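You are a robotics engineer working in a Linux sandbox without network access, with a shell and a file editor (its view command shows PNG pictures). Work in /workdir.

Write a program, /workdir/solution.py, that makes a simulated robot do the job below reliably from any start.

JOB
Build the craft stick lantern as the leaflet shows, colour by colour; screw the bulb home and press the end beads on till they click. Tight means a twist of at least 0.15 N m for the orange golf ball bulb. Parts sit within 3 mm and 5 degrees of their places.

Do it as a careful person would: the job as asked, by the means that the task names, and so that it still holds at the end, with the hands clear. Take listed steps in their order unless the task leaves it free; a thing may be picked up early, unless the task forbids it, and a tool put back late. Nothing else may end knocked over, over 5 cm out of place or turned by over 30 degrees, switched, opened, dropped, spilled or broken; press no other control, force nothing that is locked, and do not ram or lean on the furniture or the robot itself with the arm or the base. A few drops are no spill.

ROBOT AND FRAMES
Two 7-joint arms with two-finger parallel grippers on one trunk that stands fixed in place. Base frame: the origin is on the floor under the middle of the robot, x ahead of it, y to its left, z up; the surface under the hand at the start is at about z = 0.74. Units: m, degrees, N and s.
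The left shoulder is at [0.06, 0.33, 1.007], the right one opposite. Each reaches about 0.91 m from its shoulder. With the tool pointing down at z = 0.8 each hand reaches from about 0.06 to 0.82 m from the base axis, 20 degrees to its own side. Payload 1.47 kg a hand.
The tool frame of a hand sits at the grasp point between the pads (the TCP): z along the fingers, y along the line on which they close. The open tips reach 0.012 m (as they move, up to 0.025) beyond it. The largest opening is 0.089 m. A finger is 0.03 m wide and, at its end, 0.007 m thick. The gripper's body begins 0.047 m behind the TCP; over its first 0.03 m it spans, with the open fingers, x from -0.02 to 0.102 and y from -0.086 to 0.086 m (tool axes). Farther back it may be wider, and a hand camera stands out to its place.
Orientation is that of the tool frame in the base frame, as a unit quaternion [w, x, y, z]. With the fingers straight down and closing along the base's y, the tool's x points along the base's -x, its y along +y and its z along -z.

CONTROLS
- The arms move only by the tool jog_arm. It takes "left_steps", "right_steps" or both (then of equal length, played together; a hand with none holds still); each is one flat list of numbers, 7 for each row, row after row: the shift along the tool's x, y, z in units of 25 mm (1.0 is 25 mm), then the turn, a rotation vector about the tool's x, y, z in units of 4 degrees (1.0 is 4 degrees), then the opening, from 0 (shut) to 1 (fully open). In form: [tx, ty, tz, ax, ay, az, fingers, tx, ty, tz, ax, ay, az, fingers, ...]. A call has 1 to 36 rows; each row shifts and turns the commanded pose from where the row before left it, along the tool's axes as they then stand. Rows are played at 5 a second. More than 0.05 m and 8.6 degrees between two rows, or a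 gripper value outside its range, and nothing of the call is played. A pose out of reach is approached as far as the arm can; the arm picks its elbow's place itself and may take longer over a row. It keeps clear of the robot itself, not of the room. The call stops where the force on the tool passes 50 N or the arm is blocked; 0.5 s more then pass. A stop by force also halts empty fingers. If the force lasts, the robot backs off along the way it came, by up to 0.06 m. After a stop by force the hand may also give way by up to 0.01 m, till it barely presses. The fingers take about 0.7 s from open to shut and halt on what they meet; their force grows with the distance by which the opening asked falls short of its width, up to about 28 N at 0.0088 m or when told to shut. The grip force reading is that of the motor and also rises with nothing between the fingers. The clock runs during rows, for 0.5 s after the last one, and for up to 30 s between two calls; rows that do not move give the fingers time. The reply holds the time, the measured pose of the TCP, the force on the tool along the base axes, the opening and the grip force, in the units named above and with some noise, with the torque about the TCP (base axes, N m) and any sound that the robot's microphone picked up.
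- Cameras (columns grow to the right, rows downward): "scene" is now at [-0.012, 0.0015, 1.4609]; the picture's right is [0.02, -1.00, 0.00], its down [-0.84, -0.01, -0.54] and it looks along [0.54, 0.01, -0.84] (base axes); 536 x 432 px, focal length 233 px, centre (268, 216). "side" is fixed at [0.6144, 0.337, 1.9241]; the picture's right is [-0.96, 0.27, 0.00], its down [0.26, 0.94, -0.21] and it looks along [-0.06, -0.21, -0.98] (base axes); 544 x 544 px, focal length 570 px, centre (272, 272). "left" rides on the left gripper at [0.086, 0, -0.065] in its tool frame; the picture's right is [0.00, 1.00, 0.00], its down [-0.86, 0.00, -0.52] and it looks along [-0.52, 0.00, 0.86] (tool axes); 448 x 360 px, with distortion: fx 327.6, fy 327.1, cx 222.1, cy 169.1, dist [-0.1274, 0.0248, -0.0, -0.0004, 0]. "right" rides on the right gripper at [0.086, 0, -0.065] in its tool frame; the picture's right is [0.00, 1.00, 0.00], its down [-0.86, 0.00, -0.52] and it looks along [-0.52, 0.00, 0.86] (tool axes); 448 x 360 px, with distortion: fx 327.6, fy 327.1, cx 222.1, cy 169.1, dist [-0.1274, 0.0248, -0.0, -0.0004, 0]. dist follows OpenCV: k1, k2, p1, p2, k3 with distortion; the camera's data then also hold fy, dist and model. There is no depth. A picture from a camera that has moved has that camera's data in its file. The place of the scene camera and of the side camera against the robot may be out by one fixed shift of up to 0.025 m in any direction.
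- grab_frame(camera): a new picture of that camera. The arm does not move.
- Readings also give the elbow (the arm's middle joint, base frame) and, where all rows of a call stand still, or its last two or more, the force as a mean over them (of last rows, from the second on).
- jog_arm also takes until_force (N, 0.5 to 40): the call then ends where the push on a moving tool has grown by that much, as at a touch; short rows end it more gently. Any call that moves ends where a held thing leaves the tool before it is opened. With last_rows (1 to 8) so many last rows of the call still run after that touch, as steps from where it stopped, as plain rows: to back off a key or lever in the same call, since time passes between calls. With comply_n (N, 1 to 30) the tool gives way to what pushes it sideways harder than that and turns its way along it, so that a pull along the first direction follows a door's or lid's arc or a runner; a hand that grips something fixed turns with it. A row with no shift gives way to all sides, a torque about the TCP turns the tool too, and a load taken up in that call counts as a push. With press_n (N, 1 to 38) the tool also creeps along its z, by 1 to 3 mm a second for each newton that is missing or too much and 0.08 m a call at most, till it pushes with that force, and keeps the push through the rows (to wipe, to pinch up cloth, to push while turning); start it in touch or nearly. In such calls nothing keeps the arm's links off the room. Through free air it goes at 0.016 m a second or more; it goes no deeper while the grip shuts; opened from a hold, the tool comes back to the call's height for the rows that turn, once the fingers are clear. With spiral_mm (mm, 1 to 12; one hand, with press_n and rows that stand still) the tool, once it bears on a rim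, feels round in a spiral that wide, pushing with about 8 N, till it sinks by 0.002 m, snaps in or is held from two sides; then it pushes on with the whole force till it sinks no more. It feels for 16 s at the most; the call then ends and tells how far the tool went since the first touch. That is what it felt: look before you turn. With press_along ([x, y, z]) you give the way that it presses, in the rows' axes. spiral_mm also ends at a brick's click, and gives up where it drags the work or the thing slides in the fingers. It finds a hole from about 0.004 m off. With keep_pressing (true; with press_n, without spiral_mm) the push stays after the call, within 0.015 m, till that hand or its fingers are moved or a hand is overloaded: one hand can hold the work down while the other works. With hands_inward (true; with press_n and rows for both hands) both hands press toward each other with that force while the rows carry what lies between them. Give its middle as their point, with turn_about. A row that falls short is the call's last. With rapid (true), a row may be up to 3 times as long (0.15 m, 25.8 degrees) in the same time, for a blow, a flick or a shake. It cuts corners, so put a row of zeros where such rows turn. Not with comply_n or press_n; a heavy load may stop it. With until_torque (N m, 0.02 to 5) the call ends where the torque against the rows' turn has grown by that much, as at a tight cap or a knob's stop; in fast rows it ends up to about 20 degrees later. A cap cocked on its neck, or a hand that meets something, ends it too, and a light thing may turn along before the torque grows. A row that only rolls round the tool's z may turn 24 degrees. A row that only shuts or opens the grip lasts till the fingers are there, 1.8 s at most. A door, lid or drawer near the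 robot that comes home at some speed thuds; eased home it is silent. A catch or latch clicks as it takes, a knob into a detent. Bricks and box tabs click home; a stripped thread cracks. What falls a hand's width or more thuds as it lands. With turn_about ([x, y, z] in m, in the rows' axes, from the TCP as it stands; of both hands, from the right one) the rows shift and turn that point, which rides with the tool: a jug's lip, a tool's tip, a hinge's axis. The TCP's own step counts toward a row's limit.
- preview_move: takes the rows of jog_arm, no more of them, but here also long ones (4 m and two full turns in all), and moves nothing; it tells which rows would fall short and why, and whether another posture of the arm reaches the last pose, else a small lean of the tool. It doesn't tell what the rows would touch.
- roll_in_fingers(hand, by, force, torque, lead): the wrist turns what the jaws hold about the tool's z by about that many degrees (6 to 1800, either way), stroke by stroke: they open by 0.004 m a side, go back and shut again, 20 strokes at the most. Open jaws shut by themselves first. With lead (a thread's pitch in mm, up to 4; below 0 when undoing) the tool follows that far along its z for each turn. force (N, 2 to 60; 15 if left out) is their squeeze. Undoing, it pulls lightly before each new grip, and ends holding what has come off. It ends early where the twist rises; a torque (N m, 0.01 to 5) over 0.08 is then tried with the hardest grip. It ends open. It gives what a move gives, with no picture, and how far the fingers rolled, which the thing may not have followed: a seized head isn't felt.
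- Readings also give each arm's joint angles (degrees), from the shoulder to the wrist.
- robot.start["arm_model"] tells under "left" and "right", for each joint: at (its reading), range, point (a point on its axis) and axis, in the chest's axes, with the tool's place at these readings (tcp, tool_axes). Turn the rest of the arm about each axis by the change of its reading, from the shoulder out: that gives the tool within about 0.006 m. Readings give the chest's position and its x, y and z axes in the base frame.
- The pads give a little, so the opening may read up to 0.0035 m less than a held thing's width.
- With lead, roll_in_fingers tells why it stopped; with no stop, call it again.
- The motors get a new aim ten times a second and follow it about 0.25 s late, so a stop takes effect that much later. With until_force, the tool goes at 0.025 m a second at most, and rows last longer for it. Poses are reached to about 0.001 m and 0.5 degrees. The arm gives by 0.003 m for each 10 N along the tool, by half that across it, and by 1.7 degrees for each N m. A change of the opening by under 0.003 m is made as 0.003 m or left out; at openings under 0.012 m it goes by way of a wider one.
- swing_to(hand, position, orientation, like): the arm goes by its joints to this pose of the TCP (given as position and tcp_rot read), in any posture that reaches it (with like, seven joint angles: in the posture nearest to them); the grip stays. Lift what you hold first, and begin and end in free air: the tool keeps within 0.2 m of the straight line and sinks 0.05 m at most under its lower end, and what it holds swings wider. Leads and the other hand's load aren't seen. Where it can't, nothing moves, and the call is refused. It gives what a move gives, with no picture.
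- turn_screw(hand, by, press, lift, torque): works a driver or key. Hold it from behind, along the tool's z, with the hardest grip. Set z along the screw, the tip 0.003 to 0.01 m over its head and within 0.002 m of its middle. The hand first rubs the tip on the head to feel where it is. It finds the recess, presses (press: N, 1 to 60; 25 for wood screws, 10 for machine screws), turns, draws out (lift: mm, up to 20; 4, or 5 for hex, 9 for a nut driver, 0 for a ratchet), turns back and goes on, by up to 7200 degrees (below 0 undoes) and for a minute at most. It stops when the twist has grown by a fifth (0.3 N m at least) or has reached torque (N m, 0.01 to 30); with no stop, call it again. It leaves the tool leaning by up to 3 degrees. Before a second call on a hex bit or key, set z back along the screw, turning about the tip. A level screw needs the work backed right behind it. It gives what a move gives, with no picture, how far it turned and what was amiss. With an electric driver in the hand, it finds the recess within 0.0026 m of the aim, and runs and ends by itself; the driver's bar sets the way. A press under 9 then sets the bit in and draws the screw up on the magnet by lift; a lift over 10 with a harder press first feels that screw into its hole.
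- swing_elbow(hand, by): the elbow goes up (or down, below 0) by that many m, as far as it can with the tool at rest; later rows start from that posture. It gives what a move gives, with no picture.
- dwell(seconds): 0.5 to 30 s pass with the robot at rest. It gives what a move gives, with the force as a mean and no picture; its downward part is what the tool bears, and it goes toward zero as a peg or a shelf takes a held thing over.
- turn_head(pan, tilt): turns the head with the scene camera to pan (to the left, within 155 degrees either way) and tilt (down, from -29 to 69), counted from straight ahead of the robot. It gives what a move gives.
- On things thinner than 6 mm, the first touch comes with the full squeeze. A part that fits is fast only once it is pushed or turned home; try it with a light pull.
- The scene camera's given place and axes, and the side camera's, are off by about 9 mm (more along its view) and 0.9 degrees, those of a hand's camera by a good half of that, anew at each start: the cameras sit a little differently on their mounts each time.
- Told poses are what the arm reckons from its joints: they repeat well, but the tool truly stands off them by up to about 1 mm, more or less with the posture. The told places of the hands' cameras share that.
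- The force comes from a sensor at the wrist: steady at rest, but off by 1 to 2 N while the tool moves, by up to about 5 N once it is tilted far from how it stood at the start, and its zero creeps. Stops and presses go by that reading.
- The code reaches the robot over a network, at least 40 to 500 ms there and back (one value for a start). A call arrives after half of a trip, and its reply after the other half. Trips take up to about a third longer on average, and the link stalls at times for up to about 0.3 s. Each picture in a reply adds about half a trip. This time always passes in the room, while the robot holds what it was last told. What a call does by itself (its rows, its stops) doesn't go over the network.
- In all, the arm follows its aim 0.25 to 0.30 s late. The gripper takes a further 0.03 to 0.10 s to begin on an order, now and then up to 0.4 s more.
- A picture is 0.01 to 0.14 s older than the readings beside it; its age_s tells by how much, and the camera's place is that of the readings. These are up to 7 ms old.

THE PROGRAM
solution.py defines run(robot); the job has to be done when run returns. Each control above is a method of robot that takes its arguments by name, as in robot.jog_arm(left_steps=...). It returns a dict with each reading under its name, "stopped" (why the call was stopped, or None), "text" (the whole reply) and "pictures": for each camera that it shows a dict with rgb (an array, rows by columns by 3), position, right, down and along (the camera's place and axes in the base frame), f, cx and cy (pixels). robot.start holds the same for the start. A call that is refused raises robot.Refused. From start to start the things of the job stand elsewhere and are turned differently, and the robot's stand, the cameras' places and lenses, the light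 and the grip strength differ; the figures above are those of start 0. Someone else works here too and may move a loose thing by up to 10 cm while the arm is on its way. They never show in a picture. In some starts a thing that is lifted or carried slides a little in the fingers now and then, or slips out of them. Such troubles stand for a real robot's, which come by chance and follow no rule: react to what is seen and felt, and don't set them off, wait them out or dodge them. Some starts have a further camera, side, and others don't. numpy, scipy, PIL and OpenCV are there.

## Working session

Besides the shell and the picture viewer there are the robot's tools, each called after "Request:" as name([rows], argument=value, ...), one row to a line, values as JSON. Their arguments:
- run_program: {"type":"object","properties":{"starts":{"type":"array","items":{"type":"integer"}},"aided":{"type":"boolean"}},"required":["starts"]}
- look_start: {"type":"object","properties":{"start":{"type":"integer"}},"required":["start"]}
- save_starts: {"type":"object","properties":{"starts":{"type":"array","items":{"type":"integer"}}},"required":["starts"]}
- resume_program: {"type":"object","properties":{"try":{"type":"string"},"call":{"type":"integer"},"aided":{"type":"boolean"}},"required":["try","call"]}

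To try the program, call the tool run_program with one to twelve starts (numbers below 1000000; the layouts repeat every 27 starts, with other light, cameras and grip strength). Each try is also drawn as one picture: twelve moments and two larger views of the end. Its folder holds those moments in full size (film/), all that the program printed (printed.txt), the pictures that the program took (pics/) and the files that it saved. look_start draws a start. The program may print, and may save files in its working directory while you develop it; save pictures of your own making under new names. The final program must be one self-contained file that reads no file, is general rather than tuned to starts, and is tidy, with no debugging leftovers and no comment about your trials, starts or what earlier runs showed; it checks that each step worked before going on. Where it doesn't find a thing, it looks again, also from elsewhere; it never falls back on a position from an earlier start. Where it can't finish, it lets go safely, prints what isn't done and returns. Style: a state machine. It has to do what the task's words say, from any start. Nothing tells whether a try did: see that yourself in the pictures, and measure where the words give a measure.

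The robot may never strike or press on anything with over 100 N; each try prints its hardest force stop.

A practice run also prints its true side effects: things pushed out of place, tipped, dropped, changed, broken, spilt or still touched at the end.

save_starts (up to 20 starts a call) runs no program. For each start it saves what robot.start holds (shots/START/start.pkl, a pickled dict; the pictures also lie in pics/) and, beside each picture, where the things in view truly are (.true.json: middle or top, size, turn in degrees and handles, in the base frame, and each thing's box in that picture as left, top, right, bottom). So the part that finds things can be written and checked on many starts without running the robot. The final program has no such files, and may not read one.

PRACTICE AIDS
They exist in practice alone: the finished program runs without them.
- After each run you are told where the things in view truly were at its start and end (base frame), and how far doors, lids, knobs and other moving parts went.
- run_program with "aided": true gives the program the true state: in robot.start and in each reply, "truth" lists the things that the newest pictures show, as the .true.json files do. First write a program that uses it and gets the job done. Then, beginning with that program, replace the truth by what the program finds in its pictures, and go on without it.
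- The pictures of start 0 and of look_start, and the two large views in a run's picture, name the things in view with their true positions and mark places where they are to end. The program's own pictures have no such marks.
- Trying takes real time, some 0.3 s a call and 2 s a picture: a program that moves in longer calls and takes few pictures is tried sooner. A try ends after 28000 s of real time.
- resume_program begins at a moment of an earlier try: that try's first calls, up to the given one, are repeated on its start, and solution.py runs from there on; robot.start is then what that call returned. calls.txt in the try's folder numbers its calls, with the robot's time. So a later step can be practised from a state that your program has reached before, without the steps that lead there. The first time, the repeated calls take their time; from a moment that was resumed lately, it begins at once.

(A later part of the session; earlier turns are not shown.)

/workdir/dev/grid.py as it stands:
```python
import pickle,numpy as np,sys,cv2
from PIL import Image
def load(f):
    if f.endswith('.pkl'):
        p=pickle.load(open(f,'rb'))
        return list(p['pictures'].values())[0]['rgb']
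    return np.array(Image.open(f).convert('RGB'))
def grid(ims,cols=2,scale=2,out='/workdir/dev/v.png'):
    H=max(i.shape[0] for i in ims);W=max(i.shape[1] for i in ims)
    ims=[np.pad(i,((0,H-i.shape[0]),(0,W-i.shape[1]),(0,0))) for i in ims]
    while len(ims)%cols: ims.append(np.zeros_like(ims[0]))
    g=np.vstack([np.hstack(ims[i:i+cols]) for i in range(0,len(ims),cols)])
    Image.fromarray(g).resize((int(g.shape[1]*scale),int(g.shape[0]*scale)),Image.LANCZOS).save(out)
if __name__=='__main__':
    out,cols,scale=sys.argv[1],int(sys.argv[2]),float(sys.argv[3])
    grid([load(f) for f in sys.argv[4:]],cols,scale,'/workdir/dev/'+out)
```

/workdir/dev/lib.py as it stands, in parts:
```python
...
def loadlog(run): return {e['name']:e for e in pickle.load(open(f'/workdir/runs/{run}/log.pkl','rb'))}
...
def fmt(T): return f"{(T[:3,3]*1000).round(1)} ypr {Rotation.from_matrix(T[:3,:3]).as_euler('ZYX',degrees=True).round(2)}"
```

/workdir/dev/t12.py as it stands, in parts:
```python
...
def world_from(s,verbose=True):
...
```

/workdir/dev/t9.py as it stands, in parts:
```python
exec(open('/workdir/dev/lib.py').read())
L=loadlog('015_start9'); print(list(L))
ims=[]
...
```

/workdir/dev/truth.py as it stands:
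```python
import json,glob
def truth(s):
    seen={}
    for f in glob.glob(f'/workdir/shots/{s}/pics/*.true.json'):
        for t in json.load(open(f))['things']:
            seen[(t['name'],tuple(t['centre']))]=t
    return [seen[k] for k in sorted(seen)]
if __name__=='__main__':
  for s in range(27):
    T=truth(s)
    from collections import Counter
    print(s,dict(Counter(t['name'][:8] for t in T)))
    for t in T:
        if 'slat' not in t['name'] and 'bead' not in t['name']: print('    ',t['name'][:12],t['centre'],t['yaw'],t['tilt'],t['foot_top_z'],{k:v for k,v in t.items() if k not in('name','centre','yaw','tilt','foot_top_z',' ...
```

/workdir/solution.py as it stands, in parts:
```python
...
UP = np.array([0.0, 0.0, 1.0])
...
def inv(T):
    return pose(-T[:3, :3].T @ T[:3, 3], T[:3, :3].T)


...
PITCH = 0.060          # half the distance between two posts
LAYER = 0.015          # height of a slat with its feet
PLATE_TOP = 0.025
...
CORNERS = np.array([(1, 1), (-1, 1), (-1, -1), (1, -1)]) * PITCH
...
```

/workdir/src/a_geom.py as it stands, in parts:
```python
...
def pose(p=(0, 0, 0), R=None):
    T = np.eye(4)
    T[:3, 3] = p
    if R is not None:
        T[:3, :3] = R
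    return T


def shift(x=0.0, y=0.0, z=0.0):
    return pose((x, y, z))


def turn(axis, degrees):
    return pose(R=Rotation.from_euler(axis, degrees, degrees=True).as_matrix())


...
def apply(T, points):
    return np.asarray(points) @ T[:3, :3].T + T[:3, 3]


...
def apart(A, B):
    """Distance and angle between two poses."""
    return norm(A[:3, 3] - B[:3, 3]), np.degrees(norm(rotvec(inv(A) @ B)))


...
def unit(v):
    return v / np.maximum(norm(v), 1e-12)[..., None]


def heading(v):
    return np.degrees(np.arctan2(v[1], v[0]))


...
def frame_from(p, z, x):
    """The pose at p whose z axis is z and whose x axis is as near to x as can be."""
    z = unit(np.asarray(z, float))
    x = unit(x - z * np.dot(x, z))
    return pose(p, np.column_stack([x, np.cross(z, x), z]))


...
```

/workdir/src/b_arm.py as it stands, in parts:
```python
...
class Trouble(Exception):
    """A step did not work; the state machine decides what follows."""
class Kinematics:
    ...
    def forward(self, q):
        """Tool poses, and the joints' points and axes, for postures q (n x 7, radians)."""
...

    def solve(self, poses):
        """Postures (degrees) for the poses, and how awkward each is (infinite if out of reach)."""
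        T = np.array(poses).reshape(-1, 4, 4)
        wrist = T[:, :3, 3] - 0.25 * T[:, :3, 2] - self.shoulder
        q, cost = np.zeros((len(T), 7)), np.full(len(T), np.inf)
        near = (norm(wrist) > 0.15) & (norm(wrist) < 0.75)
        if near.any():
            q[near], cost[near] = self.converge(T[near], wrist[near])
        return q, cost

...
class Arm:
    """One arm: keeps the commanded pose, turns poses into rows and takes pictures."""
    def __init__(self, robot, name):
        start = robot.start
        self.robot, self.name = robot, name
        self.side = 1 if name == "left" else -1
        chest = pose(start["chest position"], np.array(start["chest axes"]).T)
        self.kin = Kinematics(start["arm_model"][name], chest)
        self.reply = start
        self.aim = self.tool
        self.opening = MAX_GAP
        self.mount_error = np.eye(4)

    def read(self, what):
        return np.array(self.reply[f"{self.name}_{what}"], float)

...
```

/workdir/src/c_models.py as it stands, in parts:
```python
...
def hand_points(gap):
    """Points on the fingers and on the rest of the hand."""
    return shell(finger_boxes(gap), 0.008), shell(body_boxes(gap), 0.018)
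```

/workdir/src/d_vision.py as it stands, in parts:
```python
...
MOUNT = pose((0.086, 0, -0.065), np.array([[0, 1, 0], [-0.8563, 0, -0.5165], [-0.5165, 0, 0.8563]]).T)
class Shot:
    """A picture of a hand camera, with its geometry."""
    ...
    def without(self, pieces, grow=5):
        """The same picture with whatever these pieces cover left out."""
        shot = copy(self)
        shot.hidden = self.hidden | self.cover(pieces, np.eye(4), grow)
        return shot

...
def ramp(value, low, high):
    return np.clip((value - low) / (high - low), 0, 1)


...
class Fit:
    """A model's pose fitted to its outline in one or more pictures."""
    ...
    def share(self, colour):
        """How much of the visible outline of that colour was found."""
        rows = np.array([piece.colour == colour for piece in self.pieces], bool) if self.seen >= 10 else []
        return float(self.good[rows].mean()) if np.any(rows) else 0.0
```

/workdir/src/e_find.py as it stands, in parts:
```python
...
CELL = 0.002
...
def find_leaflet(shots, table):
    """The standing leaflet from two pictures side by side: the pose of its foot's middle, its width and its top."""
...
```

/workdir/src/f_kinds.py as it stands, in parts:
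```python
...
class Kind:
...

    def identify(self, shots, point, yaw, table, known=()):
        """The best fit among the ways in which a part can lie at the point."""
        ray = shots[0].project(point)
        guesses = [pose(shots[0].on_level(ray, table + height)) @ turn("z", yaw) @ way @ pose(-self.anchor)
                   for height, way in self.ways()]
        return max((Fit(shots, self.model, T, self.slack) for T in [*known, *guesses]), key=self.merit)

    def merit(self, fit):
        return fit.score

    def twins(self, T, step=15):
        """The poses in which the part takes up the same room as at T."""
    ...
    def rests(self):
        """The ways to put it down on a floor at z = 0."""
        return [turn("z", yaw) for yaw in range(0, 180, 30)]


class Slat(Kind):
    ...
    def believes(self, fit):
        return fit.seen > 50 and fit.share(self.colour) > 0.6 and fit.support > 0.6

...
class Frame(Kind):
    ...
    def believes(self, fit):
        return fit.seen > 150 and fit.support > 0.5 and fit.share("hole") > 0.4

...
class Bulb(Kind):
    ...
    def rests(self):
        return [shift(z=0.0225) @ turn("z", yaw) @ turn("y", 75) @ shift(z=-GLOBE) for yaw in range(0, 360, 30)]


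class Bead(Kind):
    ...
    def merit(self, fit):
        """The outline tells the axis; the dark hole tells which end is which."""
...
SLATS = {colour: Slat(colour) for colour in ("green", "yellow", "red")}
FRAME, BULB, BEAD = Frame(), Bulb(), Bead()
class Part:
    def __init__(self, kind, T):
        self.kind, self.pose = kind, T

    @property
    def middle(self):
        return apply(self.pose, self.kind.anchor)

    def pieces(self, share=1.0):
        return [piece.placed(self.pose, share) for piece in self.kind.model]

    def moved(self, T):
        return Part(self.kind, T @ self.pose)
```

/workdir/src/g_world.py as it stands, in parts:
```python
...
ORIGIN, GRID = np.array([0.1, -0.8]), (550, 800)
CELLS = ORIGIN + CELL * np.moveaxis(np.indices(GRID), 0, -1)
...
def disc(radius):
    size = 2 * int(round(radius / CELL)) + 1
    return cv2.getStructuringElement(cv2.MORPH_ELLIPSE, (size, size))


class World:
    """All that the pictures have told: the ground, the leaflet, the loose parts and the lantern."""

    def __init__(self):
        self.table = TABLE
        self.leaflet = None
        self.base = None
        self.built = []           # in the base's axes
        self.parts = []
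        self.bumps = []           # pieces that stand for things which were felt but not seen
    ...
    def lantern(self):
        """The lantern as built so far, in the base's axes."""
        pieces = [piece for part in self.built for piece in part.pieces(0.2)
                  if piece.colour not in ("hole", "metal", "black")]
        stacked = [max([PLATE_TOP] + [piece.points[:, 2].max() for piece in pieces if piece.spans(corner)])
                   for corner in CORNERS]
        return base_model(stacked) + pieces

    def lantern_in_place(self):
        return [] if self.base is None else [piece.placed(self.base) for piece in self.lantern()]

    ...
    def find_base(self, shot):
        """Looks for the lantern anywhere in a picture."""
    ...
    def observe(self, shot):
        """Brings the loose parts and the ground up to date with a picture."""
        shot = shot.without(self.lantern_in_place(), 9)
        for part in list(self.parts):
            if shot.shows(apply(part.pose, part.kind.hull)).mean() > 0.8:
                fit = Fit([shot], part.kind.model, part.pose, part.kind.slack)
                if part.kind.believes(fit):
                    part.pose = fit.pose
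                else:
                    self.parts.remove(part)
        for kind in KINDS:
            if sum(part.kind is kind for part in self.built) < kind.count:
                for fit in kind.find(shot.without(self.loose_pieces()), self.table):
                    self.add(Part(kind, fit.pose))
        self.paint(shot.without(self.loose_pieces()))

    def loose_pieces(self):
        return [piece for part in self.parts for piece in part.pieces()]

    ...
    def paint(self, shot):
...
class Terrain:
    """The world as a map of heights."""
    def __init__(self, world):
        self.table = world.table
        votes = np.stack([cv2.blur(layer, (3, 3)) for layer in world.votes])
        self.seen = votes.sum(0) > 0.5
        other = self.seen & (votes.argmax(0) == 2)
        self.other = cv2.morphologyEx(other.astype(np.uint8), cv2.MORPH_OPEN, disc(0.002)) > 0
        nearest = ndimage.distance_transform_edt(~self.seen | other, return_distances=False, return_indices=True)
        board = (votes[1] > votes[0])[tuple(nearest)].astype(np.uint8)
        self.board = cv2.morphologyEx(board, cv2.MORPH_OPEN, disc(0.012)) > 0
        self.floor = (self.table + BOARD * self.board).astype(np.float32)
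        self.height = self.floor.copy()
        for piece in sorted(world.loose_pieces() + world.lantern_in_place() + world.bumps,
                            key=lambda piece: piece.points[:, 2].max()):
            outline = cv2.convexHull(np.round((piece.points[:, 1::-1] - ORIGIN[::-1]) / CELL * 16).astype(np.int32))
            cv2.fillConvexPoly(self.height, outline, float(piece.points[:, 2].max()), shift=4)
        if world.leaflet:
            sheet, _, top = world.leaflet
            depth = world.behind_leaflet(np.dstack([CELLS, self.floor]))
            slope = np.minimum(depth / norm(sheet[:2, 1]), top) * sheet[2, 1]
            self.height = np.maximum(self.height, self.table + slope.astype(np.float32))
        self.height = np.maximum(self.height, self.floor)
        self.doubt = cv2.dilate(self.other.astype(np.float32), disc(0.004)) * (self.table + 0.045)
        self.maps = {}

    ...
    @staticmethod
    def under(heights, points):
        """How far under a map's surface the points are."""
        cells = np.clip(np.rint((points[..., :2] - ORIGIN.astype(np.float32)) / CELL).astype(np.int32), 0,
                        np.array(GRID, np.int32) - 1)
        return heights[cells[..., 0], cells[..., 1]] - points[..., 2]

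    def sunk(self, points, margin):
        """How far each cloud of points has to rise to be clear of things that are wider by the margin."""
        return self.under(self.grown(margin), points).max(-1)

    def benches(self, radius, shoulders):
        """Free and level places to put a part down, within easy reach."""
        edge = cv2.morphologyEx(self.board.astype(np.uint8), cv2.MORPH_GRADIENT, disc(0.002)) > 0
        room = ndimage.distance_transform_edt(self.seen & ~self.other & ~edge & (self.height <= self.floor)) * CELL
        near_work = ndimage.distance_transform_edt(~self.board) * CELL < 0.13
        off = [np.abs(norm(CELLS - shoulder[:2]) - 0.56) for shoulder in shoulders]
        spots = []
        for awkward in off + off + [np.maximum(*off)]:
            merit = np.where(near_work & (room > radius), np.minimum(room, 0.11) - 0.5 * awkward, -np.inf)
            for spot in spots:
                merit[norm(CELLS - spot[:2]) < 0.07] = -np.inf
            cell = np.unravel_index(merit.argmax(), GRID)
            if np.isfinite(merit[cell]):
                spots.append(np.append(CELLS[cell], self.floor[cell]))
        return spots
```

View /workdir/dev/v.png

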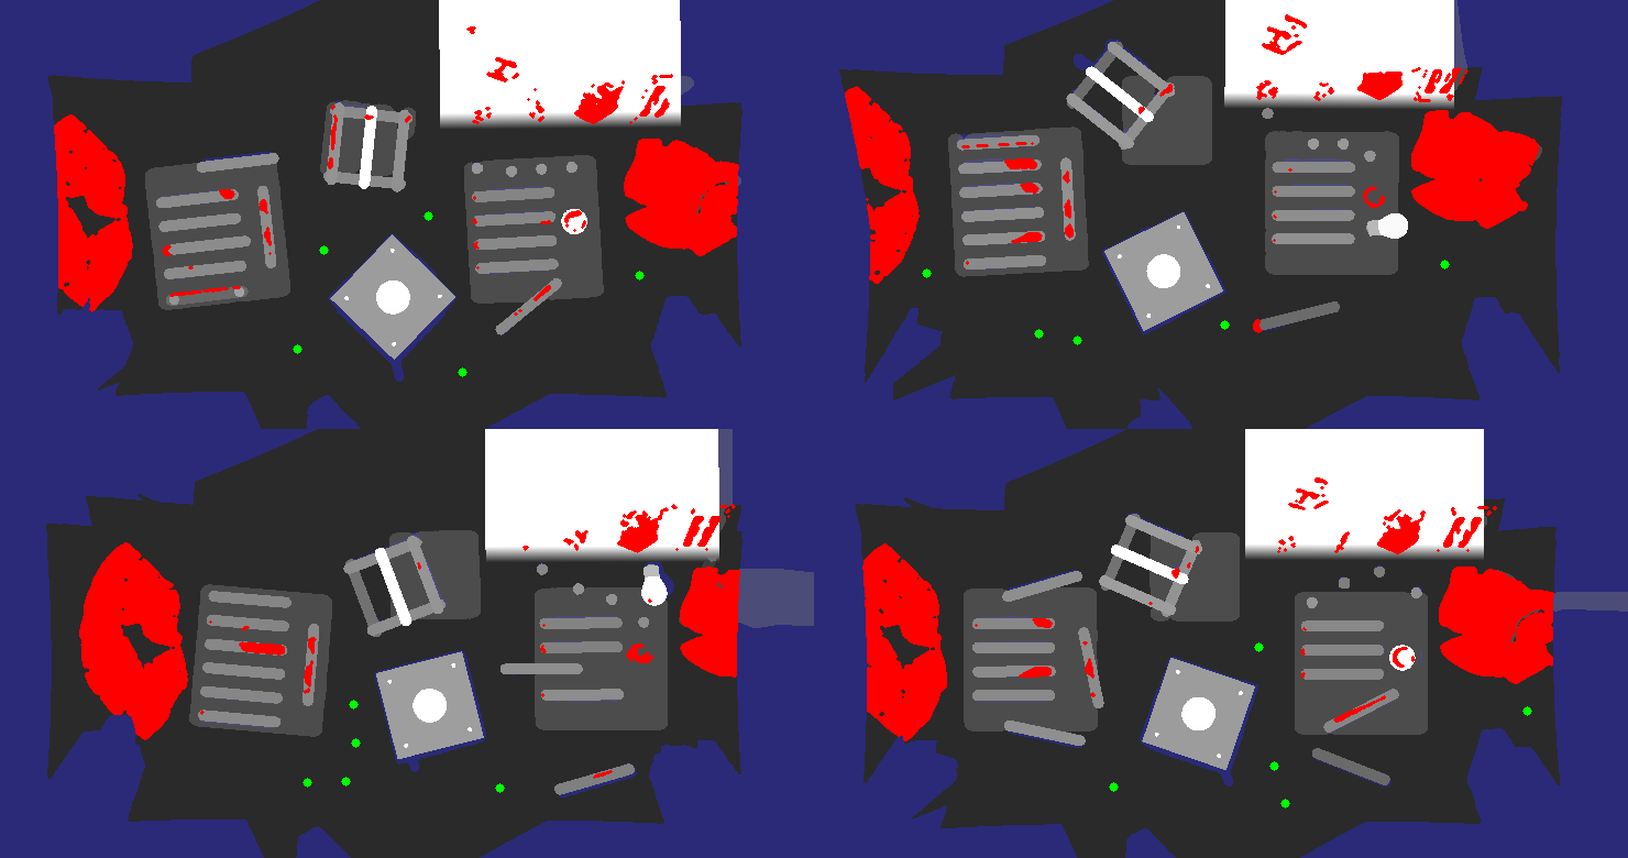

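```bash
cd /workdir && python - <<'E'
s=open('/workdir/src/f_kinds.py').read()
s=s.replace('''    def merit(self, fit):
        return fit.score

''','''    def merit(self, fit):
        return fit.score + 0.06 * (fit.pose[2, 2] > 0.9)

''')
s=s.replace("return fit.seen > 50 and fit.share(self.colour) > 0.6 and fit.support > 0.6","return fit.seen > 50 and fit.share(self.colour) > 0.6 and fit.support > 0.55 and fit.score > 0.2")
s=s.replace('''    def identify(self, shots, point, yaw, table, known=()):''','''    def identify(self, shots, point, yaw, table, *known):''')
s+='''
    def identify(self, shots, table):
        return self.kind.identify(shots, self.middle, heading(self.pose[:3, 0]), table, self.pose)
'''
open('/workdir/src/f_kinds.py','w').write(s)
s=open('/workdir/src/g_world.py').read()
s=s.replace('''                fit = Fit([shot], part.kind.model, part.pose, part.kind.slack)
                if part.kind.believes(fit):''','''                fit = Fit([shot], part.kind.model, part.pose, part.kind.slack)
                if part.pose[2, 2] < 0.9 or not part.kind.believes(fit):
                    fit = part.identify([shot], self.table)
                if part.kind.believes(fit):''')
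s=s.replace('''        self.paint(shot.without(self.loose_pieces()))
''','''        self.paint(shot.without(self.loose_pieces()))
        self.votes[2][cv2.dilate(heights(self.loose_pieces()), disc(0.005)) > 0] = 0
''')
s=s.replace('''class World:
''','''def heights(pieces):
    """A map of the pieces' tops."""
    tops = np.zeros(GRID, np.float32)
    for piece in sorted(pieces, key=lambda piece: piece.points[:, 2].max()):
        outline = cv2.convexHull(np.round((piece.points[:, 1::-1] - ORIGIN[::-1]) / CELL * 16).astype(np.int32))
        cv2.fillConvexPoly(tops, outline, float(piece.points[:, 2].max()), shift=4)
    return tops


class World:
''')
a=s.index("        self.height = self.floor.copy()"); b=s.index("        if world.leaflet:")
s=s[:a]+"        self.height = np.maximum(self.floor, heights(world.loose_pieces() + world.lantern_in_place() + world.bumps))\n"+s[b:]
s=s.replace("        self.height = np.maximum(self.height, self.floor)\n","")
s=s.replace('''    def under(heights, points):''','''    def under(surface, points):''').replace("return heights[cells[..., 0], cells[..., 1]]","return surface[cells[..., 0], cells[..., 1]]")
s=s.replace('''    def benches(self, radius, shoulders):
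        """Free and level places to put a part down, within easy reach."""''','''    def benches(self, radius, lantern, shoulders):
        """Free and level places round the lantern to put a part down, within easy reach."""''')
s=s.replace('''        near_work = ndimage.distance_transform_edt(~self.board) * CELL < 0.13
''','''        near_work = np.all(np.abs(CELLS - lantern[:2]) < (0.16, 0.33), -1)
''')
open('/workdir/src/g_world.py','w').write(s)
E
cat > src/h_plan.py <<'E'


# ---------------------------------------------------------------- planning: costs of poses, routes of parts, paths

HOVER = 0.05           # a hand comes down on a part from this far above its grasp
MARGINS = (0.006, 0.003)       # the room on each side of a part between open fingers
REGRASP = 6            # the cost of changing the grasp once

Choice = namedtuple("Choice", "cost arm tool opening grasp goal")


def spread(poses, points):
    """The points as they stand at each of the poses."""
    poses = np.asarray(poses, np.float32)
    return points.astype(np.float32) @ poses[:, :3, :3].transpose(0, 2, 1) + poses[:, None, :3, 3]


def lifted(poses, by):
    poses = np.array(poses)
    poses[..., 2, 3] += by
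    return poses


def crowding(terrain, tools, opening, may_lift=0.0):
    """The cost of being near things for a hand at these poses, and the lift (up to may_lift) that helps."""
    cost, lift = np.full(len(tools), np.inf), np.zeros(len(tools))
    rows = np.flatnonzero(tools[:, 2, 2] < -0.35)
    for chunk in np.array_split(rows, len(rows) // 500 + 1) if len(rows) else ():
        fingers, body = (spread(tools[chunk], points) for points in hand_points(round(opening, 3)))
        tight = np.maximum(terrain.sunk(fingers, 0.002) + 0.001, terrain.sunk(body, 0.006) + 0.003)
        wide = np.maximum(terrain.sunk(fingers, 0.006), terrain.sunk(body, 0.012) + 0.004)
        lift[chunk] = np.clip(np.maximum(tight, wide * (may_lift > 0.02)), 0, may_lift)
        tight, wide = tight - lift[chunk], wide - lift[chunk]
        doubt = sum(ramp(terrain.under(terrain.doubt, points), 0, 0.03).sum(1) for points in (fingers, body))
        cost[chunk] = np.where(tight > 0.005, np.inf, 30 * ramp(tight, 0, 0.005)) + 1.5 * ramp(wide, 0, 0.006)
        cost[chunk] += np.minimum(doubt / 8, 20)
    return cost, lift


def strain(terrain, arm, tools, cost, rise=HOVER):
    """The cost with that of the arm's posture added, at the poses and higher by rise."""
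    cost, rise = cost.copy(), np.broadcast_to(rise, len(tools))
    for height in (0 * rise, rise):
        rows = np.flatnonzero(np.isfinite(cost))
        if len(rows):
            q, awkward = arm.kin.solve(lifted(tools[rows], height[rows]))
            cost[rows] += np.where(terrain.sunk(arm.kin.forearm(q), 0.055) > -0.055, np.inf, awkward / 2)
    return cost


class Routes:
    """The cheapest ways for a part of a kind from where it lies to one of the places (in the base's axes).

    If no grasp serves for both ends, the part is put down and taken anew, or given to the other hand.
    """

    def __init__(self, world, arms, kind, places, base=None):
        self.world, self.arms, self.kind, self.places = world, arms, kind, places
        self.base = world.base if base is None else base
        self.terrain = Terrain(world)
        self.rests, self.from_rest = [], None
        self.to_go = {arm: np.array([self.mount(arm, grasp).cost for grasp in kind.grasps]) for arm in arms}

    def mount(self, arm, grasp):
        """The best way to bring the held part home: tool is the lowest pose that the hand can go down to."""
        best = Choice(np.inf, arm, None, grasp.width + 0.008, grasp, None)
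        for place in self.places if grasp.exact else ():
            twins = np.array(self.kind.twins(place))
            entry = self.kind.mouth - place[2, 3]
            tools = self.base @ twins @ grasp.tool
            cost, lift = crowding(self.terrain, tools, best.opening, entry - self.kind.engage)
            cost = strain(self.terrain, arm, lifted(tools, lift), cost + 20 * lift, entry - lift + 0.025)
            k = cost.argmin()
            if cost[k] < best.cost:
                best = best._replace(cost=cost[k], tool=lifted(tools[k], lift[k]), goal=twins[k])
        return best

    def access(self, poses, grasp, margin, arms, tilts=(0,), may_lift=0.0):
        """For parts at the poses: each arm's cost of the grasp, with the hand's pose."""
        about = [pose(self.kind.anchor) @ turn("y", tilt) @ pose(-self.kind.anchor) for tilt in tilts]
        ways = [[twin @ tilt for twin in self.kind.twins(T) for tilt in about] for T in poses]
        tools = np.concatenate(ways) @ grasp.tool
        cost, lift = crowding(self.terrain, tools, grasp.width + 2 * margin, may_lift)
        cost += np.resize(np.abs(tilts), len(cost)) / 8 + 300 * lift + 300 * (MARGINS[0] - margin)
        tools = lifted(tools, lift)
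        ends = np.cumsum([len(way) for way in ways])
        found = {}
        for arm in arms:
            total = strain(self.terrain, arm, tools, cost)
            rows = [start + total[start:end].argmin() for start, end in zip([0, *ends], ends)]
            found[arm] = total[rows], tools[rows]
        return found

    def release(self, grasp, arms):
        return self.access(self.rests, grasp, 0.004, arms, self.kind.release_tilts, self.kind.release_drop)

    def deepen(self):
        """Takes in the routes with up to three changes of grasp."""
        if self.from_rest is not None:
            return
        kind, arms = self.kind, self.arms
        radius = min(np.ptp(kind.hull, axis=0).max() / 2 + 0.02, 0.095)
        spots = self.terrain.benches(radius, self.base[:3, 3], [arm.kin.shoulder for arm in arms])
        self.rests = [pose(spot) @ rest for spot in spots for rest in kind.rests()]
        self.from_rest = np.zeros(0)
        for arm, other in (arms, arms[::-1]):
            self.to_go[arm] = np.minimum(self.to_go[arm], [self.hand_over(arm, other, g).cost for g in kind.grasps])
        if not self.rests:
            return
        taking = [self.access(self.rests, grasp, MARGINS[0], arms) for grasp in kind.grasps]
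        putting = [self.release(grasp, arms) for grasp in kind.grasps]
        for _ in range(3):
            self.from_rest = np.min([take[arm][0] + grasp.cost + self.to_go[arm][k] for arm in arms
                                     for k, (grasp, take) in enumerate(zip(kind.grasps, taking))], 0)
            for arm in arms:
                by_rest = [np.min(put[arm][0] + self.from_rest) + REGRASP for put in putting]
                self.to_go[arm] = np.minimum(self.to_go[arm], by_rest)

    def set_down(self, arm, grasp):
        """The best way to put the held part down for another grasp."""
        if not self.rests:
            return Choice(np.inf, arm, None, 0, grasp, None)
        cost, tools = self.release(grasp, [arm])[arm]
        k = np.argmin(cost + self.from_rest)
        return Choice(cost[k] + self.from_rest[k] + REGRASP, arm, tools[k], grasp.width + 0.01, grasp, self.rests[k])

    def hand_over(self, giver, taker, held):
        """The best way for the other hand to take a slat that is held from below or from the side."""
        best = Choice(np.inf, taker, None, 0, held, None)
        if not isinstance(self.kind, Slat) or held.tool[2, 2] < -0.5:
            return best
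        giving = cKDTree(apply(held.tool, np.vstack(hand_points(round(held.width + 0.012, 3)))))
        air = np.array([pose((x, 0, self.world.table + 0.3)) @ turn("z", yaw) @ turn("x", roll) @ turn("y", pitch)
                        for x in (0.42, 0.52) for yaw in range(0, 360, 30) for roll in range(0, 360, 30)
                        for pitch in (0, -45, 45)])

        def reach(arm, tools, cost):
            cost = np.where((tools[:, 1, 2] * arm.side < -0.4) & (tools[:, 2, 2] < 0.3), cost, np.inf)
            return strain(self.terrain, arm, tools, cost, 0.0)

        given = reach(giver, air @ held.tool, np.zeros(len(air)))
        for grasp, twin in product(self.kind.grasps, self.kind.twins(np.eye(4))):
            tool, opening = twin @ grasp.tool, grasp.width + 0.016
            if grasp.exact and giving.query(apply(tool, np.vstack(hand_points(round(opening, 3)))))[0].min() > 0.009:
                cost = reach(taker, air @ tool, given) + grasp.cost + self.mount(taker, grasp).cost + REGRASP
                k = cost.argmin()
                if cost[k] < best.cost:
                    best = Choice(cost[k], taker, air[k] @ tool, opening, grasp, air[k])
        return best

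    def pick(self, part, failed=()):
        """The best way to take a loose part; failed holds the hand's poses of earlier tries."""
        best = Choice(np.inf, None, None, 0, None, None)
        for (k, grasp), margin in product(enumerate(self.kind.grasps), MARGINS):
            arms = [arm for arm in self.arms if grasp.cost + self.to_go[arm][k] < best.cost]
            for arm, (cost, tools) in self.access([part.pose], grasp, margin, arms).items() if arms else ():
                cost = cost[0] + grasp.cost + self.to_go[arm][k] + arm.parked * 0.5
                cost += sum(4 * (np.less(apart(T, tools[0]), (0.01, 18))).all() for T in failed)
                if cost < best.cost:
                    best = Choice(cost, arm, tools[0], grasp.width + 2 * margin, grasp, None)
        return best


def viewpoint(terrain, arms, target, distance, earlier):
    """The best (arm, pose) for a clear look at the target, from elsewhere than the earlier pictures."""
    directions = [UP] + [apply(turn("z", azimuth) @ turn("y", tilt), UP)
                         for tilt in (20, 40) for azimuth in range(0, 360, 30)]
    tools, cost = [], []
    for direction in directions:
        eye = target + distance * direction
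        blocked = terrain.sunk(np.linspace(target + 0.05 * direction, eye, 40), 0.012) > 0
        angles = [np.degrees(np.arccos(min(1, np.dot(direction, unit(shot.eye - target))))) for shot in earlier]
        price = 30 * blocked + sum(max(0, 50 - angle) ** 2 / 150 for angle in angles)
        price += 0 if earlier else 8 * (1 - direction[2])
        for roll in range(0, 360, 30):
            tools.append(frame_from(eye, -direction, np.array([0, 1.0, 0])) @ turn("z", roll) @ inv(MOUNT))
            cost.append(price + 2 * (1 + tools[-1][2, 2]))
    tools = np.array(tools)
    clear = terrain.sunk(spread(tools, np.vstack(hand_points(0.07))), 0.03) < -0.035
    best = np.inf, None, None
    for arm in arms:
        total = strain(terrain, arm, tools, np.where(clear & (tools[:, 2, 2] < -0.3), cost, np.inf), 0.0)
        total += np.abs(arm.kin.solve(tools)[0] - arm.joints).max(1) / 60 + arm.parked * 2
        if total.min() < best[0]:
            best = total.min(), arm, tools[total.argmin()]
    if best[1] is None:
        raise Trouble("no hand can get a look there")
    return best[1:]


def path(terrain, arm, goal, cloud):
    """A way for a hand with this cloud of points: up to a first pose, a swing to a second, down to the goal."""
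    def ladder(T):
        back = unit((arm.kin.shoulder - T[:3, 3]) * (1, 1, 0))
        rungs = [(rise + pull / 2, pose(UP * rise + back * pull) @ T)
                 for rise in (0, 0.03, 0.06, 0.1, 0.14, 0.19, 0.25) for pull in (0, 0.6 * rise, 0.6 * rise + 0.06)]
        q, awkward = arm.kin.solve([rung for _, rung in rungs])
        depth = max(0, terrain.sunk(apply(T, cloud), 0.004)) + 0.001
        for (price, rung), posture, extra in zip(rungs, q, awkward):
            line = [pose(p, T[:3, :3]) for p in np.linspace(T[:3, 3], rung[:3, 3], 8)]
            if np.isfinite(extra) and terrain.sunk(spread(line, cloud), 0.004).max() < depth:
                yield price + extra / 100, rung, posture

    now = arm.kin.solve([arm.aim])[0][0]
    starts = [(price, T, arm.joints + q - now) for price, T, q in ladder(arm.aim)] or [(0, arm.aim, arm.joints)]
    for start, end in sorted(product(starts, ladder(goal)), key=lambda pair: pair[0][0] + pair[1][0]):
        postures = np.linspace(start[2], end[2], 6 + int(np.abs(end[2] - start[2]).max() / 3))
        tools = arm.kin.forward(np.radians(postures))[0]
        if (terrain.sunk(spread(tools, cloud), 0.025).max() < -0.015
                and terrain.sunk(arm.kin.forearm(postures), 0.055).max() < -0.065):
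            return start[1], end[1], end[2]
    raise Trouble(f"there is no clear way for the {arm.name} arm")
E
python - <<'E'
s=open('/workdir/src/b_arm.py').read()
s=s.replace('''    def solve(self, poses):''','''    def forearm(self, q):
        """Points along the middle of the forearm and the wrist, for postures in degrees."""
        tool, points, _ = self.forward(np.radians(q))
        joints = [points[:, 3], points[:, 5], tool[:, :3, 3] - 0.25 * tool[:, :3, 2]]
        return np.concatenate([np.linspace(a, b, 8, axis=1) for a, b in zip(joints, joints[1:])], 1)

    def solve(self, poses):''')
s=s.replace('''        self.mount_error = np.eye(4)
''','''        self.mount_error = np.eye(4)
        self.parked = False
''')
s=s.replace('''    @property
    def gap(self):''','''    @property
    def joints(self):
        return self.read("joint angles")

    @property
    def gap(self):''')
open('/workdir/src/b_arm.py','w').write(s)
E
python - <<'E'
import pickle,numpy as np
p=pickle.load(open('/workdir/shots/9/start.pkl','rb'))
print(p.keys()); m=p['arm_model']['right']; print(np.array(m['point']).round(3)); print(np.array(m['axis']).round(2), m['range'], m['tcp'])
E
cat > dev/t14.py <<'E'
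exec(open('/workdir/dev/t12.py').read().split("if __name__")[0])
class R: pass
def arms_of(s):
    r=R(); r.start=pickle.load(open(f'/workdir/shots/{s}/start.pkl','rb')); return [Arm(r,h) for h in ('left','right')]
def desc(c):
    if c.tool is None: return 'none'
    return f"{c.cost:.1f} {c.arm.name} p{c.tool[:3,3].round(3)} z{c.tool[:3,2].round(2)} x{c.tool[:3,0].round(2)} ex={c.grasp.exact}"
if __name__=='__main__':
  for s in (1,9,23,26):
    w=world_from(s); pickle.dump(w,open(f'/workdir/dev/world{s}.pkl','wb')); arms=arms_of(s)
    def layer(k): return [turn('z',90*(k%2==0))@shift(0,y,PLATE_TOP+k*LAYER) for y in (-PITCH,PITCH)]
    steps=[(BULB,[shift(z=0.0625)])]+[(SLATS[c],layer(k)) for k,c in enumerate(['green','yellow','red']*2)]+[(FRAME,[shift(z=0.118)]),(BEAD,[shift(x,y,0.135) for x,y in CORNERS])]
    for n,(kind,places) in enumerate(steps):
        t0=time.time(); r=Routes(w,arms,kind,places); t1=time.time()
        if n in (0,1,7,8):
          for p in w.parts:
            if p.kind is kind and (n!=1 or p.middle[0]<0.5):
                c=r.pick(p); print(' ',kind.name,p.middle.round(3),p.pose[:3,2].round(1),desc(c),'%.1f %.1f'%(t1-t0,time.time()-t1))
                if c.cost>9:
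                    t2=time.time(); r.deepen(); c=r.pick(p); print('     deep',desc(c),len(r.rests),'%.1f'%(time.time()-t2))
                    if c.tool is not None: print('     down',desc(r.set_down(c.arm,c.grasp)))
        for pl in places: w.built.append(Part(kind,pl))
        if n>3 or n==0: w.parts=[p for p in w.parts if p.kind is not kind]
E
python dev/t14.py
```

```text
dict_keys(['stopped', 'text', 'time_s', 'left_position', 'left_tcp_rot', 'left_contact_force', 'left_wrist_torque', 'left_finger_gap', 'left_grip_force', 'left_joint angles', 'left_elbow', 'right_position', 'right_tcp_rot', 'right_contact_force', 'right_wrist_torque', 'right_finger_gap', 'right_grip_force', 'right_joint angles', 'right_elbow', 'chest position', 'chest axes', 'head pan, tilt', 'pictures', 'arm_model'])
[[ 0.06  -0.33   0.   ]
 [ 0.06  -0.33   0.   ]
 [ 0.008 -0.272  0.282]
 [ 0.049 -0.302  0.296]
 [ 0.327 -0.514  0.326]
 [ 0.327 -0.514  0.326]
 [ 0.388 -0.56   0.229]]
[[ 0.    0.    1.  ]
 [ 0.75  0.66  0.  ]
 [-0.18  0.2   0.96]
 [ 0.61  0.79 -0.05]
 [ 0.78 -0.61 -0.14]
 [ 0.61  0.79  0.  ]
 [ 0.   -0.   -1.  ]] [[-175.0, 175.0], [-116.0, 118.0], [-175.0, 175.0], [-3.0, 181.0], [-175.0, 175.0], [-95.0, 178.0], [-175.0, 175.0]] [0.3878, -0.5602, 0.079]Traceback (most recent call last):
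  File "/workdir/dev/t14.py", line 1, in <module>
    exec(open('/workdir/dev/t12.py').read().split("if __name__")[0])
    ~~~~^^^^^^^^^^^^^^^^^^^^^^^^^^^^^^^^^^^^^^^^^^^^^^^^^^^^^^^^^^^^
  File "<string>", line 1
    exec(open('/workdir/dev/t7.py').read().split("
                                                 ^
SyntaxError: unterminated string literal (detected at line 1)
```

```bash
cd /workdir && cat >> dev/lib.py <<'E'
mounts=pickle.load(open('/workdir/dev/mounts.pkl','rb'))
def mk(e,M): return Shot(e['pic'],e['tool'][:3,3],e['gap'],M)
def world_from(s,verbose=True):
    import time
    L=loadlog(f'015_start{s}'); S={k:mk(e,mounts[s,e['hand']]) for k,e in L.items()}
    w=World(); w.leaflet=find_leaflet([S['leaf0'],S['leaf1']],0.74)
    w.base=w.find_base(S['rightbase']).pose
    t0=time.time()
    for k in S:
        if k[-1] in '0123' and k[:-1] in ('left','right') or k in('rightbase','rightframe'): w.observe(S[k])
    if verbose: print(s,'observe',round(time.time()-t0,1),[(p.kind.name[:3],round(float(p.pose[2,2]),1)) for p in w.parts if p.pose[2,2]<0.95],len(w.parts))
    return w
def show(t,spots=()):
    h=np.clip((t.height-0.73)/0.06,0,1)*255
    im=np.dstack([h]*3).astype(np.uint8); im[t.other]=(255,0,0); im[~t.seen&(t.height<=t.floor),2]=120
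    for p in spots: cv2.circle(im,tuple(((p[:2]-ORIGIN)/CELL).astype(int)[::-1]),4,(0,255,0),-1)
    return im[::-1,::-1][80:470,40:-20].copy()
class R: pass
def arms_of(s):
    r=R(); r.start=pickle.load(open(f'/workdir/shots/{s}/start.pkl','rb')); return [Arm(r,h) for h in ('left','right')]
def desc(c):
    if c.tool is None: return 'none'
    return f"{c.cost:.1f} {c.arm.name} p{c.tool[:3,3].round(3)} z{c.tool[:3,2].round(2)} x{c.tool[:3,0].round(2)} ex={c.grasp.exact}"
import time
E
python - <<'E'
s=open('/workdir/dev/t14.py').read()
s="exec(open('/workdir/dev/lib.py').read())\n"+s[s.index("if __name__=='__main__'"):]
open('/workdir/dev/t14.py','w').write(s)
E
python dev/t14.py
```

```text
1 observe 13.5 [] 18
  bulb [ 0.636 -0.325  0.795] [ 0.1 -0.1  1. ] 1.5 right p[ 0.637 -0.326  0.8  ] z[-0.13  0.1  -0.99] x[-0.25 -0.97 -0.06] ex=True 0.4 0.2
  green slat [ 0.482 -0.242  0.757] [-0.1  0.   1. ] 4.2 left p[ 0.472 -0.233  0.774] z[ 0.28 -0.28 -0.92] x[ 0.57 -0.72  0.4 ] ex=True 0.4 0.2
  handle frame [0.771 0.05  0.763] [ 0. -0.  1.] 2.2 left p[0.767 0.05  0.807] z[ 0.34 -0.03 -0.94] x[ 0.93 -0.1   0.34] ex=True 0.4 0.1
  bead [ 0.735 -0.321  0.756] [-0.  0.  1.] 1.1 right p[ 0.74  -0.312  0.776] z[ 0. -0. -1.] x[0.5  0.87 0.  ] ex=True 4.2 0.6
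  bead [ 0.732 -0.266  0.756] [-0.  0.  1.] 1.1 right p[ 0.741 -0.26   0.776] z[ 0.   -0.01 -1.  ] x[ 0.87  0.5  -0.  ] ex=True 4.2 1.2
  bead [ 0.727 -0.211  0.756] [-0.  0.  1.] 1.1 right p[ 0.722 -0.202  0.776] z[ 0. -0. -1.] x[ 0.5  -0.87  0.  ] ex=True 4.2 1.9
  bead [ 0.733 -0.149  0.756] [ 0. -0.  1.] 0.6 right p[ 0.73  -0.144  0.776] z[-0.  0. -1.] x[ 0.5  -0.87 -0.  ] ex=True 4.2 2.4
9 observe 14.4 [('bul', 0.2)] 18
  bulb [ 0.628 -0.338  0.766] [ 0.1 -1.   0.2] 5.2 right p[ 0.629 -0.345  0.775] z[-0.06  0.61 -0.79] x[ 0.08 -0.78 -0.62] ex=True 0.4 0.1
  green slat [ 0.465 -0.164  0.751] [-0. -0.  1.] 6.7 left p[ 0.462 -0.156  0.768] z[ 0.08 -0.12 -0.99] x[ 0.23 -0.96  0.14] ex=True 0.4 0.1
  handle frame [0.866 0.162 0.76 ] [0. 0. 1.] none 0.4 0.0
     deep 11.9 left p[0.798 0.172 0.779] z[ 0.27  0.35 -0.9 ] x[0.56 0.7  0.44] ex=False 18 3.8
     down 7.1 left p[0.496 0.283 0.773] z[-0.   -0.5  -0.87] x[-0.   -0.87  0.5 ] ex=False
  bead [ 0.777 -0.243  0.757] [ 0. -0.  1.] 1.8 right p[ 0.774 -0.244  0.776] z[ 0.17  0.01 -0.98] x[ 0.98 -0.    0.17] ex=True 4.3 0.8
  bead [ 0.777 -0.189  0.757] [ 0. -0.  1.] 1.8 right p[ 0.774 -0.19   0.776] z[ 0.17  0.05 -0.98] x[0.95 0.25 0.17] ex=True 4.3 1.6
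  bead [ 0.755 -0.292  0.755] [ 0. -0.  1.] 0.6 right p[ 0.758 -0.297  0.775] z[-0.  0. -1.] x[ 0.5  -0.87 -0.  ] ex=True 4.3 2.0
  bead [ 0.832 -0.106  0.754] [0. 0. 1.] 2.8 right p[ 0.822 -0.106  0.771] z[ 0.5  -0.01 -0.87] x[0.87 0.   0.5 ] ex=True 4.3 2.4
23 observe 13.6 [('bul', 0.3)] 18
  bulb [ 0.741 -0.47   0.768] [-0.9  0.2  0.3] 2.6 right p[ 0.732 -0.469  0.775] z[ 0.79 -0.17 -0.59] x[ 0.57 -0.12  0.81] ex=True 0.4 0.1
  green slat [ 0.402 -0.362  0.758] [-0. -0.  1.] 3.3 left p[ 0.398 -0.351  0.775] z[ 0.1  -0.31 -0.95] x[ 0.26 -0.91  0.32] ex=True 0.4 0.1
  handle frame [0.752 0.002 0.759] [-0.   0.1  1. ] 2.2 right p[0.747 0.003 0.802] z[ 0.34  0.06 -0.94] x[0.87 0.36 0.34] ex=True 0.4 0.2
  bead [ 0.729 -0.393  0.755] [-0.  0.  1.] 0.6 right p[ 0.732 -0.398  0.775] z[ 0.   -0.02 -1.  ] x[ 0.5  -0.87  0.02] ex=True 4.3 0.4
  bead [ 0.687 -0.452  0.754] [-0.  0.  1.] 1.2 right p[ 0.682 -0.46   0.774] z[ 0.   -0.01 -1.  ] x[ 0.5   0.87 -0.01] ex=True 4.3 1.1
  bead [ 0.748 -0.333  0.755] [-0.  0.  1.] 1.1 right p[ 0.748 -0.343  0.775] z[ 0.   -0.01 -1.  ] x[-0.    1.   -0.01] ex=True 4.3 1.7
  bead [ 0.784 -0.267  0.753] [-0.  0.  1.] 3.3 right p[ 0.779 -0.267  0.773] z[ 0.5  -0.01 -0.87] x[0.87 0.   0.5 ] ex=True 4.3 2.2
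26 observe 13.5 [('bea', -0.0), ('bea', -1.0)] 18
  bulb [ 0.623 -0.351  0.793] [-0.  0.  1.] 1.5 right p[ 0.623 -0.351  0.798] z[ 0.01 -0.03 -1.  ] x[ 0.71 -0.71  0.03] ex=True 0.4 0.2
  green slat [ 0.425 -0.258  0.754] [-0.  0.  1.] 2.7 left p[ 0.427 -0.252  0.768] z[ 0.03 -0.01 -1.  ] x[-0.36 -0.93 -0.  ] ex=True 0.4 0.1
  handle frame [0.792 0.107 0.761] [0.  0.1 1. ] 7.5 right p[0.779 0.077 0.803] z[ 0.29  0.66 -0.69] x[0.27 0.63 0.72] ex=True 0.4 0.1
  bead [ 0.723 -0.186  0.756] [-0.  0.  1.] 0.6 right p[ 0.72  -0.181  0.776] z[ 0.   -0.01 -1.  ] x[ 0.5  -0.87  0.01] ex=True 4.4 0.5
  bead [ 0.741 -0.376  0.755] [-0.  0.  1.] 0.6 right p[ 0.744 -0.371  0.774] z[ 0. -0. -1.] x[ 0.5   0.87 -0.  ] ex=True 4.4 1.0
  bead [ 0.758 -0.245  0.75 ] [-1.   0.1 -0. ] 4.5 right p[ 0.746 -0.244  0.769] z[ 0.86 -0.09 -0.5 ] x[ 0.5  -0.05  0.87] ex=True 4.4 1.0
  bead [ 0.779 -0.309  0.75 ] [ 0. -0. -1.] none 4.4 1.1
     deep 15.0 right p[ 0.765 -0.309  0.767] z[ 0.87 -0.   -0.5 ] x[0.5  0.   0.87] ex=False 65 20.7
     down 11.5 right p[0.382 0.208 0.769] z[-0.13 -0.22 -0.97] x[ 0.48  0.84 -0.26] ex=False
```

```bash
cd /workdir && python - <<'E'
s=open('/workdir/src/h_plan.py').read()
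s=s.replace('''        fingers, body = (spread(tools[chunk], points) for points in hand_points(round(opening, 3)))
''','''        fingers, body = (spread(tools[chunk], points) for points in hand)
''')
s=s.replace('''    rows = np.flatnonzero(tools[:, 2, 2] < -0.35)
''','''    rows = np.flatnonzero(tools[:, 2, 2] < -0.35)
    hand = hand_points(round(opening, 3))
    backs = np.abs(hand[0][:, 1]) > opening / 2 + 0.005
''')
s=s.replace("terrain.sunk(fingers, 0.006), terrain.sunk(body, 0.012) + 0.004)","terrain.sunk(fingers[:, backs], 0.008), terrain.sunk(body, 0.012) + 0.004)")
open('/workdir/src/h_plan.py','w').write(s)
E
cat > dev/t15.py <<'E'
exec(open('/workdir/dev/lib.py').read())
def layer(k): return [turn('z',90*(k%2==0))@shift(0,y,PLATE_TOP+k*LAYER) for y in (-PITCH,PITCH)]
for s in (1,9):
    w=pickle.load(open(f'/workdir/dev/world{s}.pkl','rb')); arms=arms_of(s)
    w.built=[Part(BULB,shift(z=0.056))]; print(fmt(w.base))
    kind=SLATS['green']; r=Routes(w,arms,kind,layer(0))
    for a in arms:
        print(a.name,r.to_go[a][:7]); print(desc(r.mount(a,kind.grasps[3])))
    for p in w.parts:
        if p.kind.name==kind.name and p.middle[0]<0.5:
            for g in kind.grasps[:7]:
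                tools=np.array(kind.twins(p.pose))@g.tool
                print(crowding(r.terrain,tools,0.03)[0],[a.kin.solve(tools)[1] for a in arms],round(g.cost,2), r.terrain.sunk(spread(tools,hand_points(0.03)[0]),0.002))
E
python dev/t15.py
```

```text
[498.4   4.1 739.9] ypr [46.12 -0.01 -0.  ]
left [1.2949 1.1111 1.1071 1.097  1.0527 1.0773 1.5803]
1.1 left p[0.536 0.051 0.851] z[ 0.  0. -1.] x[ 0.72 -0.69  0.  ] ex=True
right [1.3147 1.1614 1.1211 1.097  1.0663 1.1303 1.389 ]
1.1 right p[0.544 0.043 0.851] z[ 0.  0. -1.] x[-0.72  0.69 -0.  ] ex=True
[12.4743  8.7948] [array([inf, inf]), array([0.7591, 0.0944])] 1.74 [0.001  0.0005]
[12.6594  8.3083] [array([inf, inf]), array([0.5863, 0.0632])] 0.94 [0.0011 0.0004]
[13.0249  7.7606] [array([inf, inf]), array([0.3458, 0.022 ])] 0.46 [0.0011 0.0003]
[13.5855 13.4839] [array([   inf, 0.0011]), array([0.065 , 0.1135])] 0.0 [0.0012 0.0012]
[3.6321 5.1685] [array([   inf, 0.0032]), array([0.3152, 0.4333])] 0.16 [-0.0004 -0.0002]
[ 4.1604 15.1378] [array([  inf, 0.011]), array([0.6952, 0.6868])] 0.64 [-0.0003  0.0015]
[ 4.6278 14.9526] [array([   inf, 0.9608]), array([0.996 , 1.2091])] 1.44 [-0.0002  0.0014]
[545.6  83.  740.1] ypr [26.43  0.01  0.02]
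left [1.2319 1.1213 1.1107 1.0971 1.0616 1.1444 1.4783]
1.1 left p[0.489 0.062 0.851] z[-0.  0. -1.] x[ 0.45 -0.9  -0.  ] ex=True
right [1.3028 1.157  1.1205 1.0971 1.0701 1.1407 1.3761]
1.1 right p[0.489 0.062 0.851] z[-0.  0. -1.] x[ 0.45 -0.9  -0.  ] ex=True
[7.2883 9.5908] [array([1.0065,    inf]), array([0.1873, 0.3455])] 1.74 [0.0002 0.0006]
[6.9049 9.6523] [array([0.7972,    inf]), array([0.1201, 0.2334])] 0.94 [0.0001 0.0006]
[6.5238 9.849 ] [array([1.1816, 0.0066]), array([0.0377, 0.0918])] 0.46 [0.0001 0.0006]
[12.9063 10.1913] [array([1.4378, 0.0021]), array([0.0079, 0.0038])] 0.0 [0.0011 0.0007]
[12.564   3.8964] [array([1.5658, 0.0003]), array([0.0917, 0.058 ])] 0.16 [ 0.0011 -0.0004]
[12.3673  4.2623] [array([  inf, 0.024]), array([0.3928, 0.3767])] 0.64 [ 0.001  -0.0003]
[12.3058  4.611 ] [array([   inf, 0.7537]), array([0.84  , 0.7461])] 1.44 [ 0.001  -0.0002]
```

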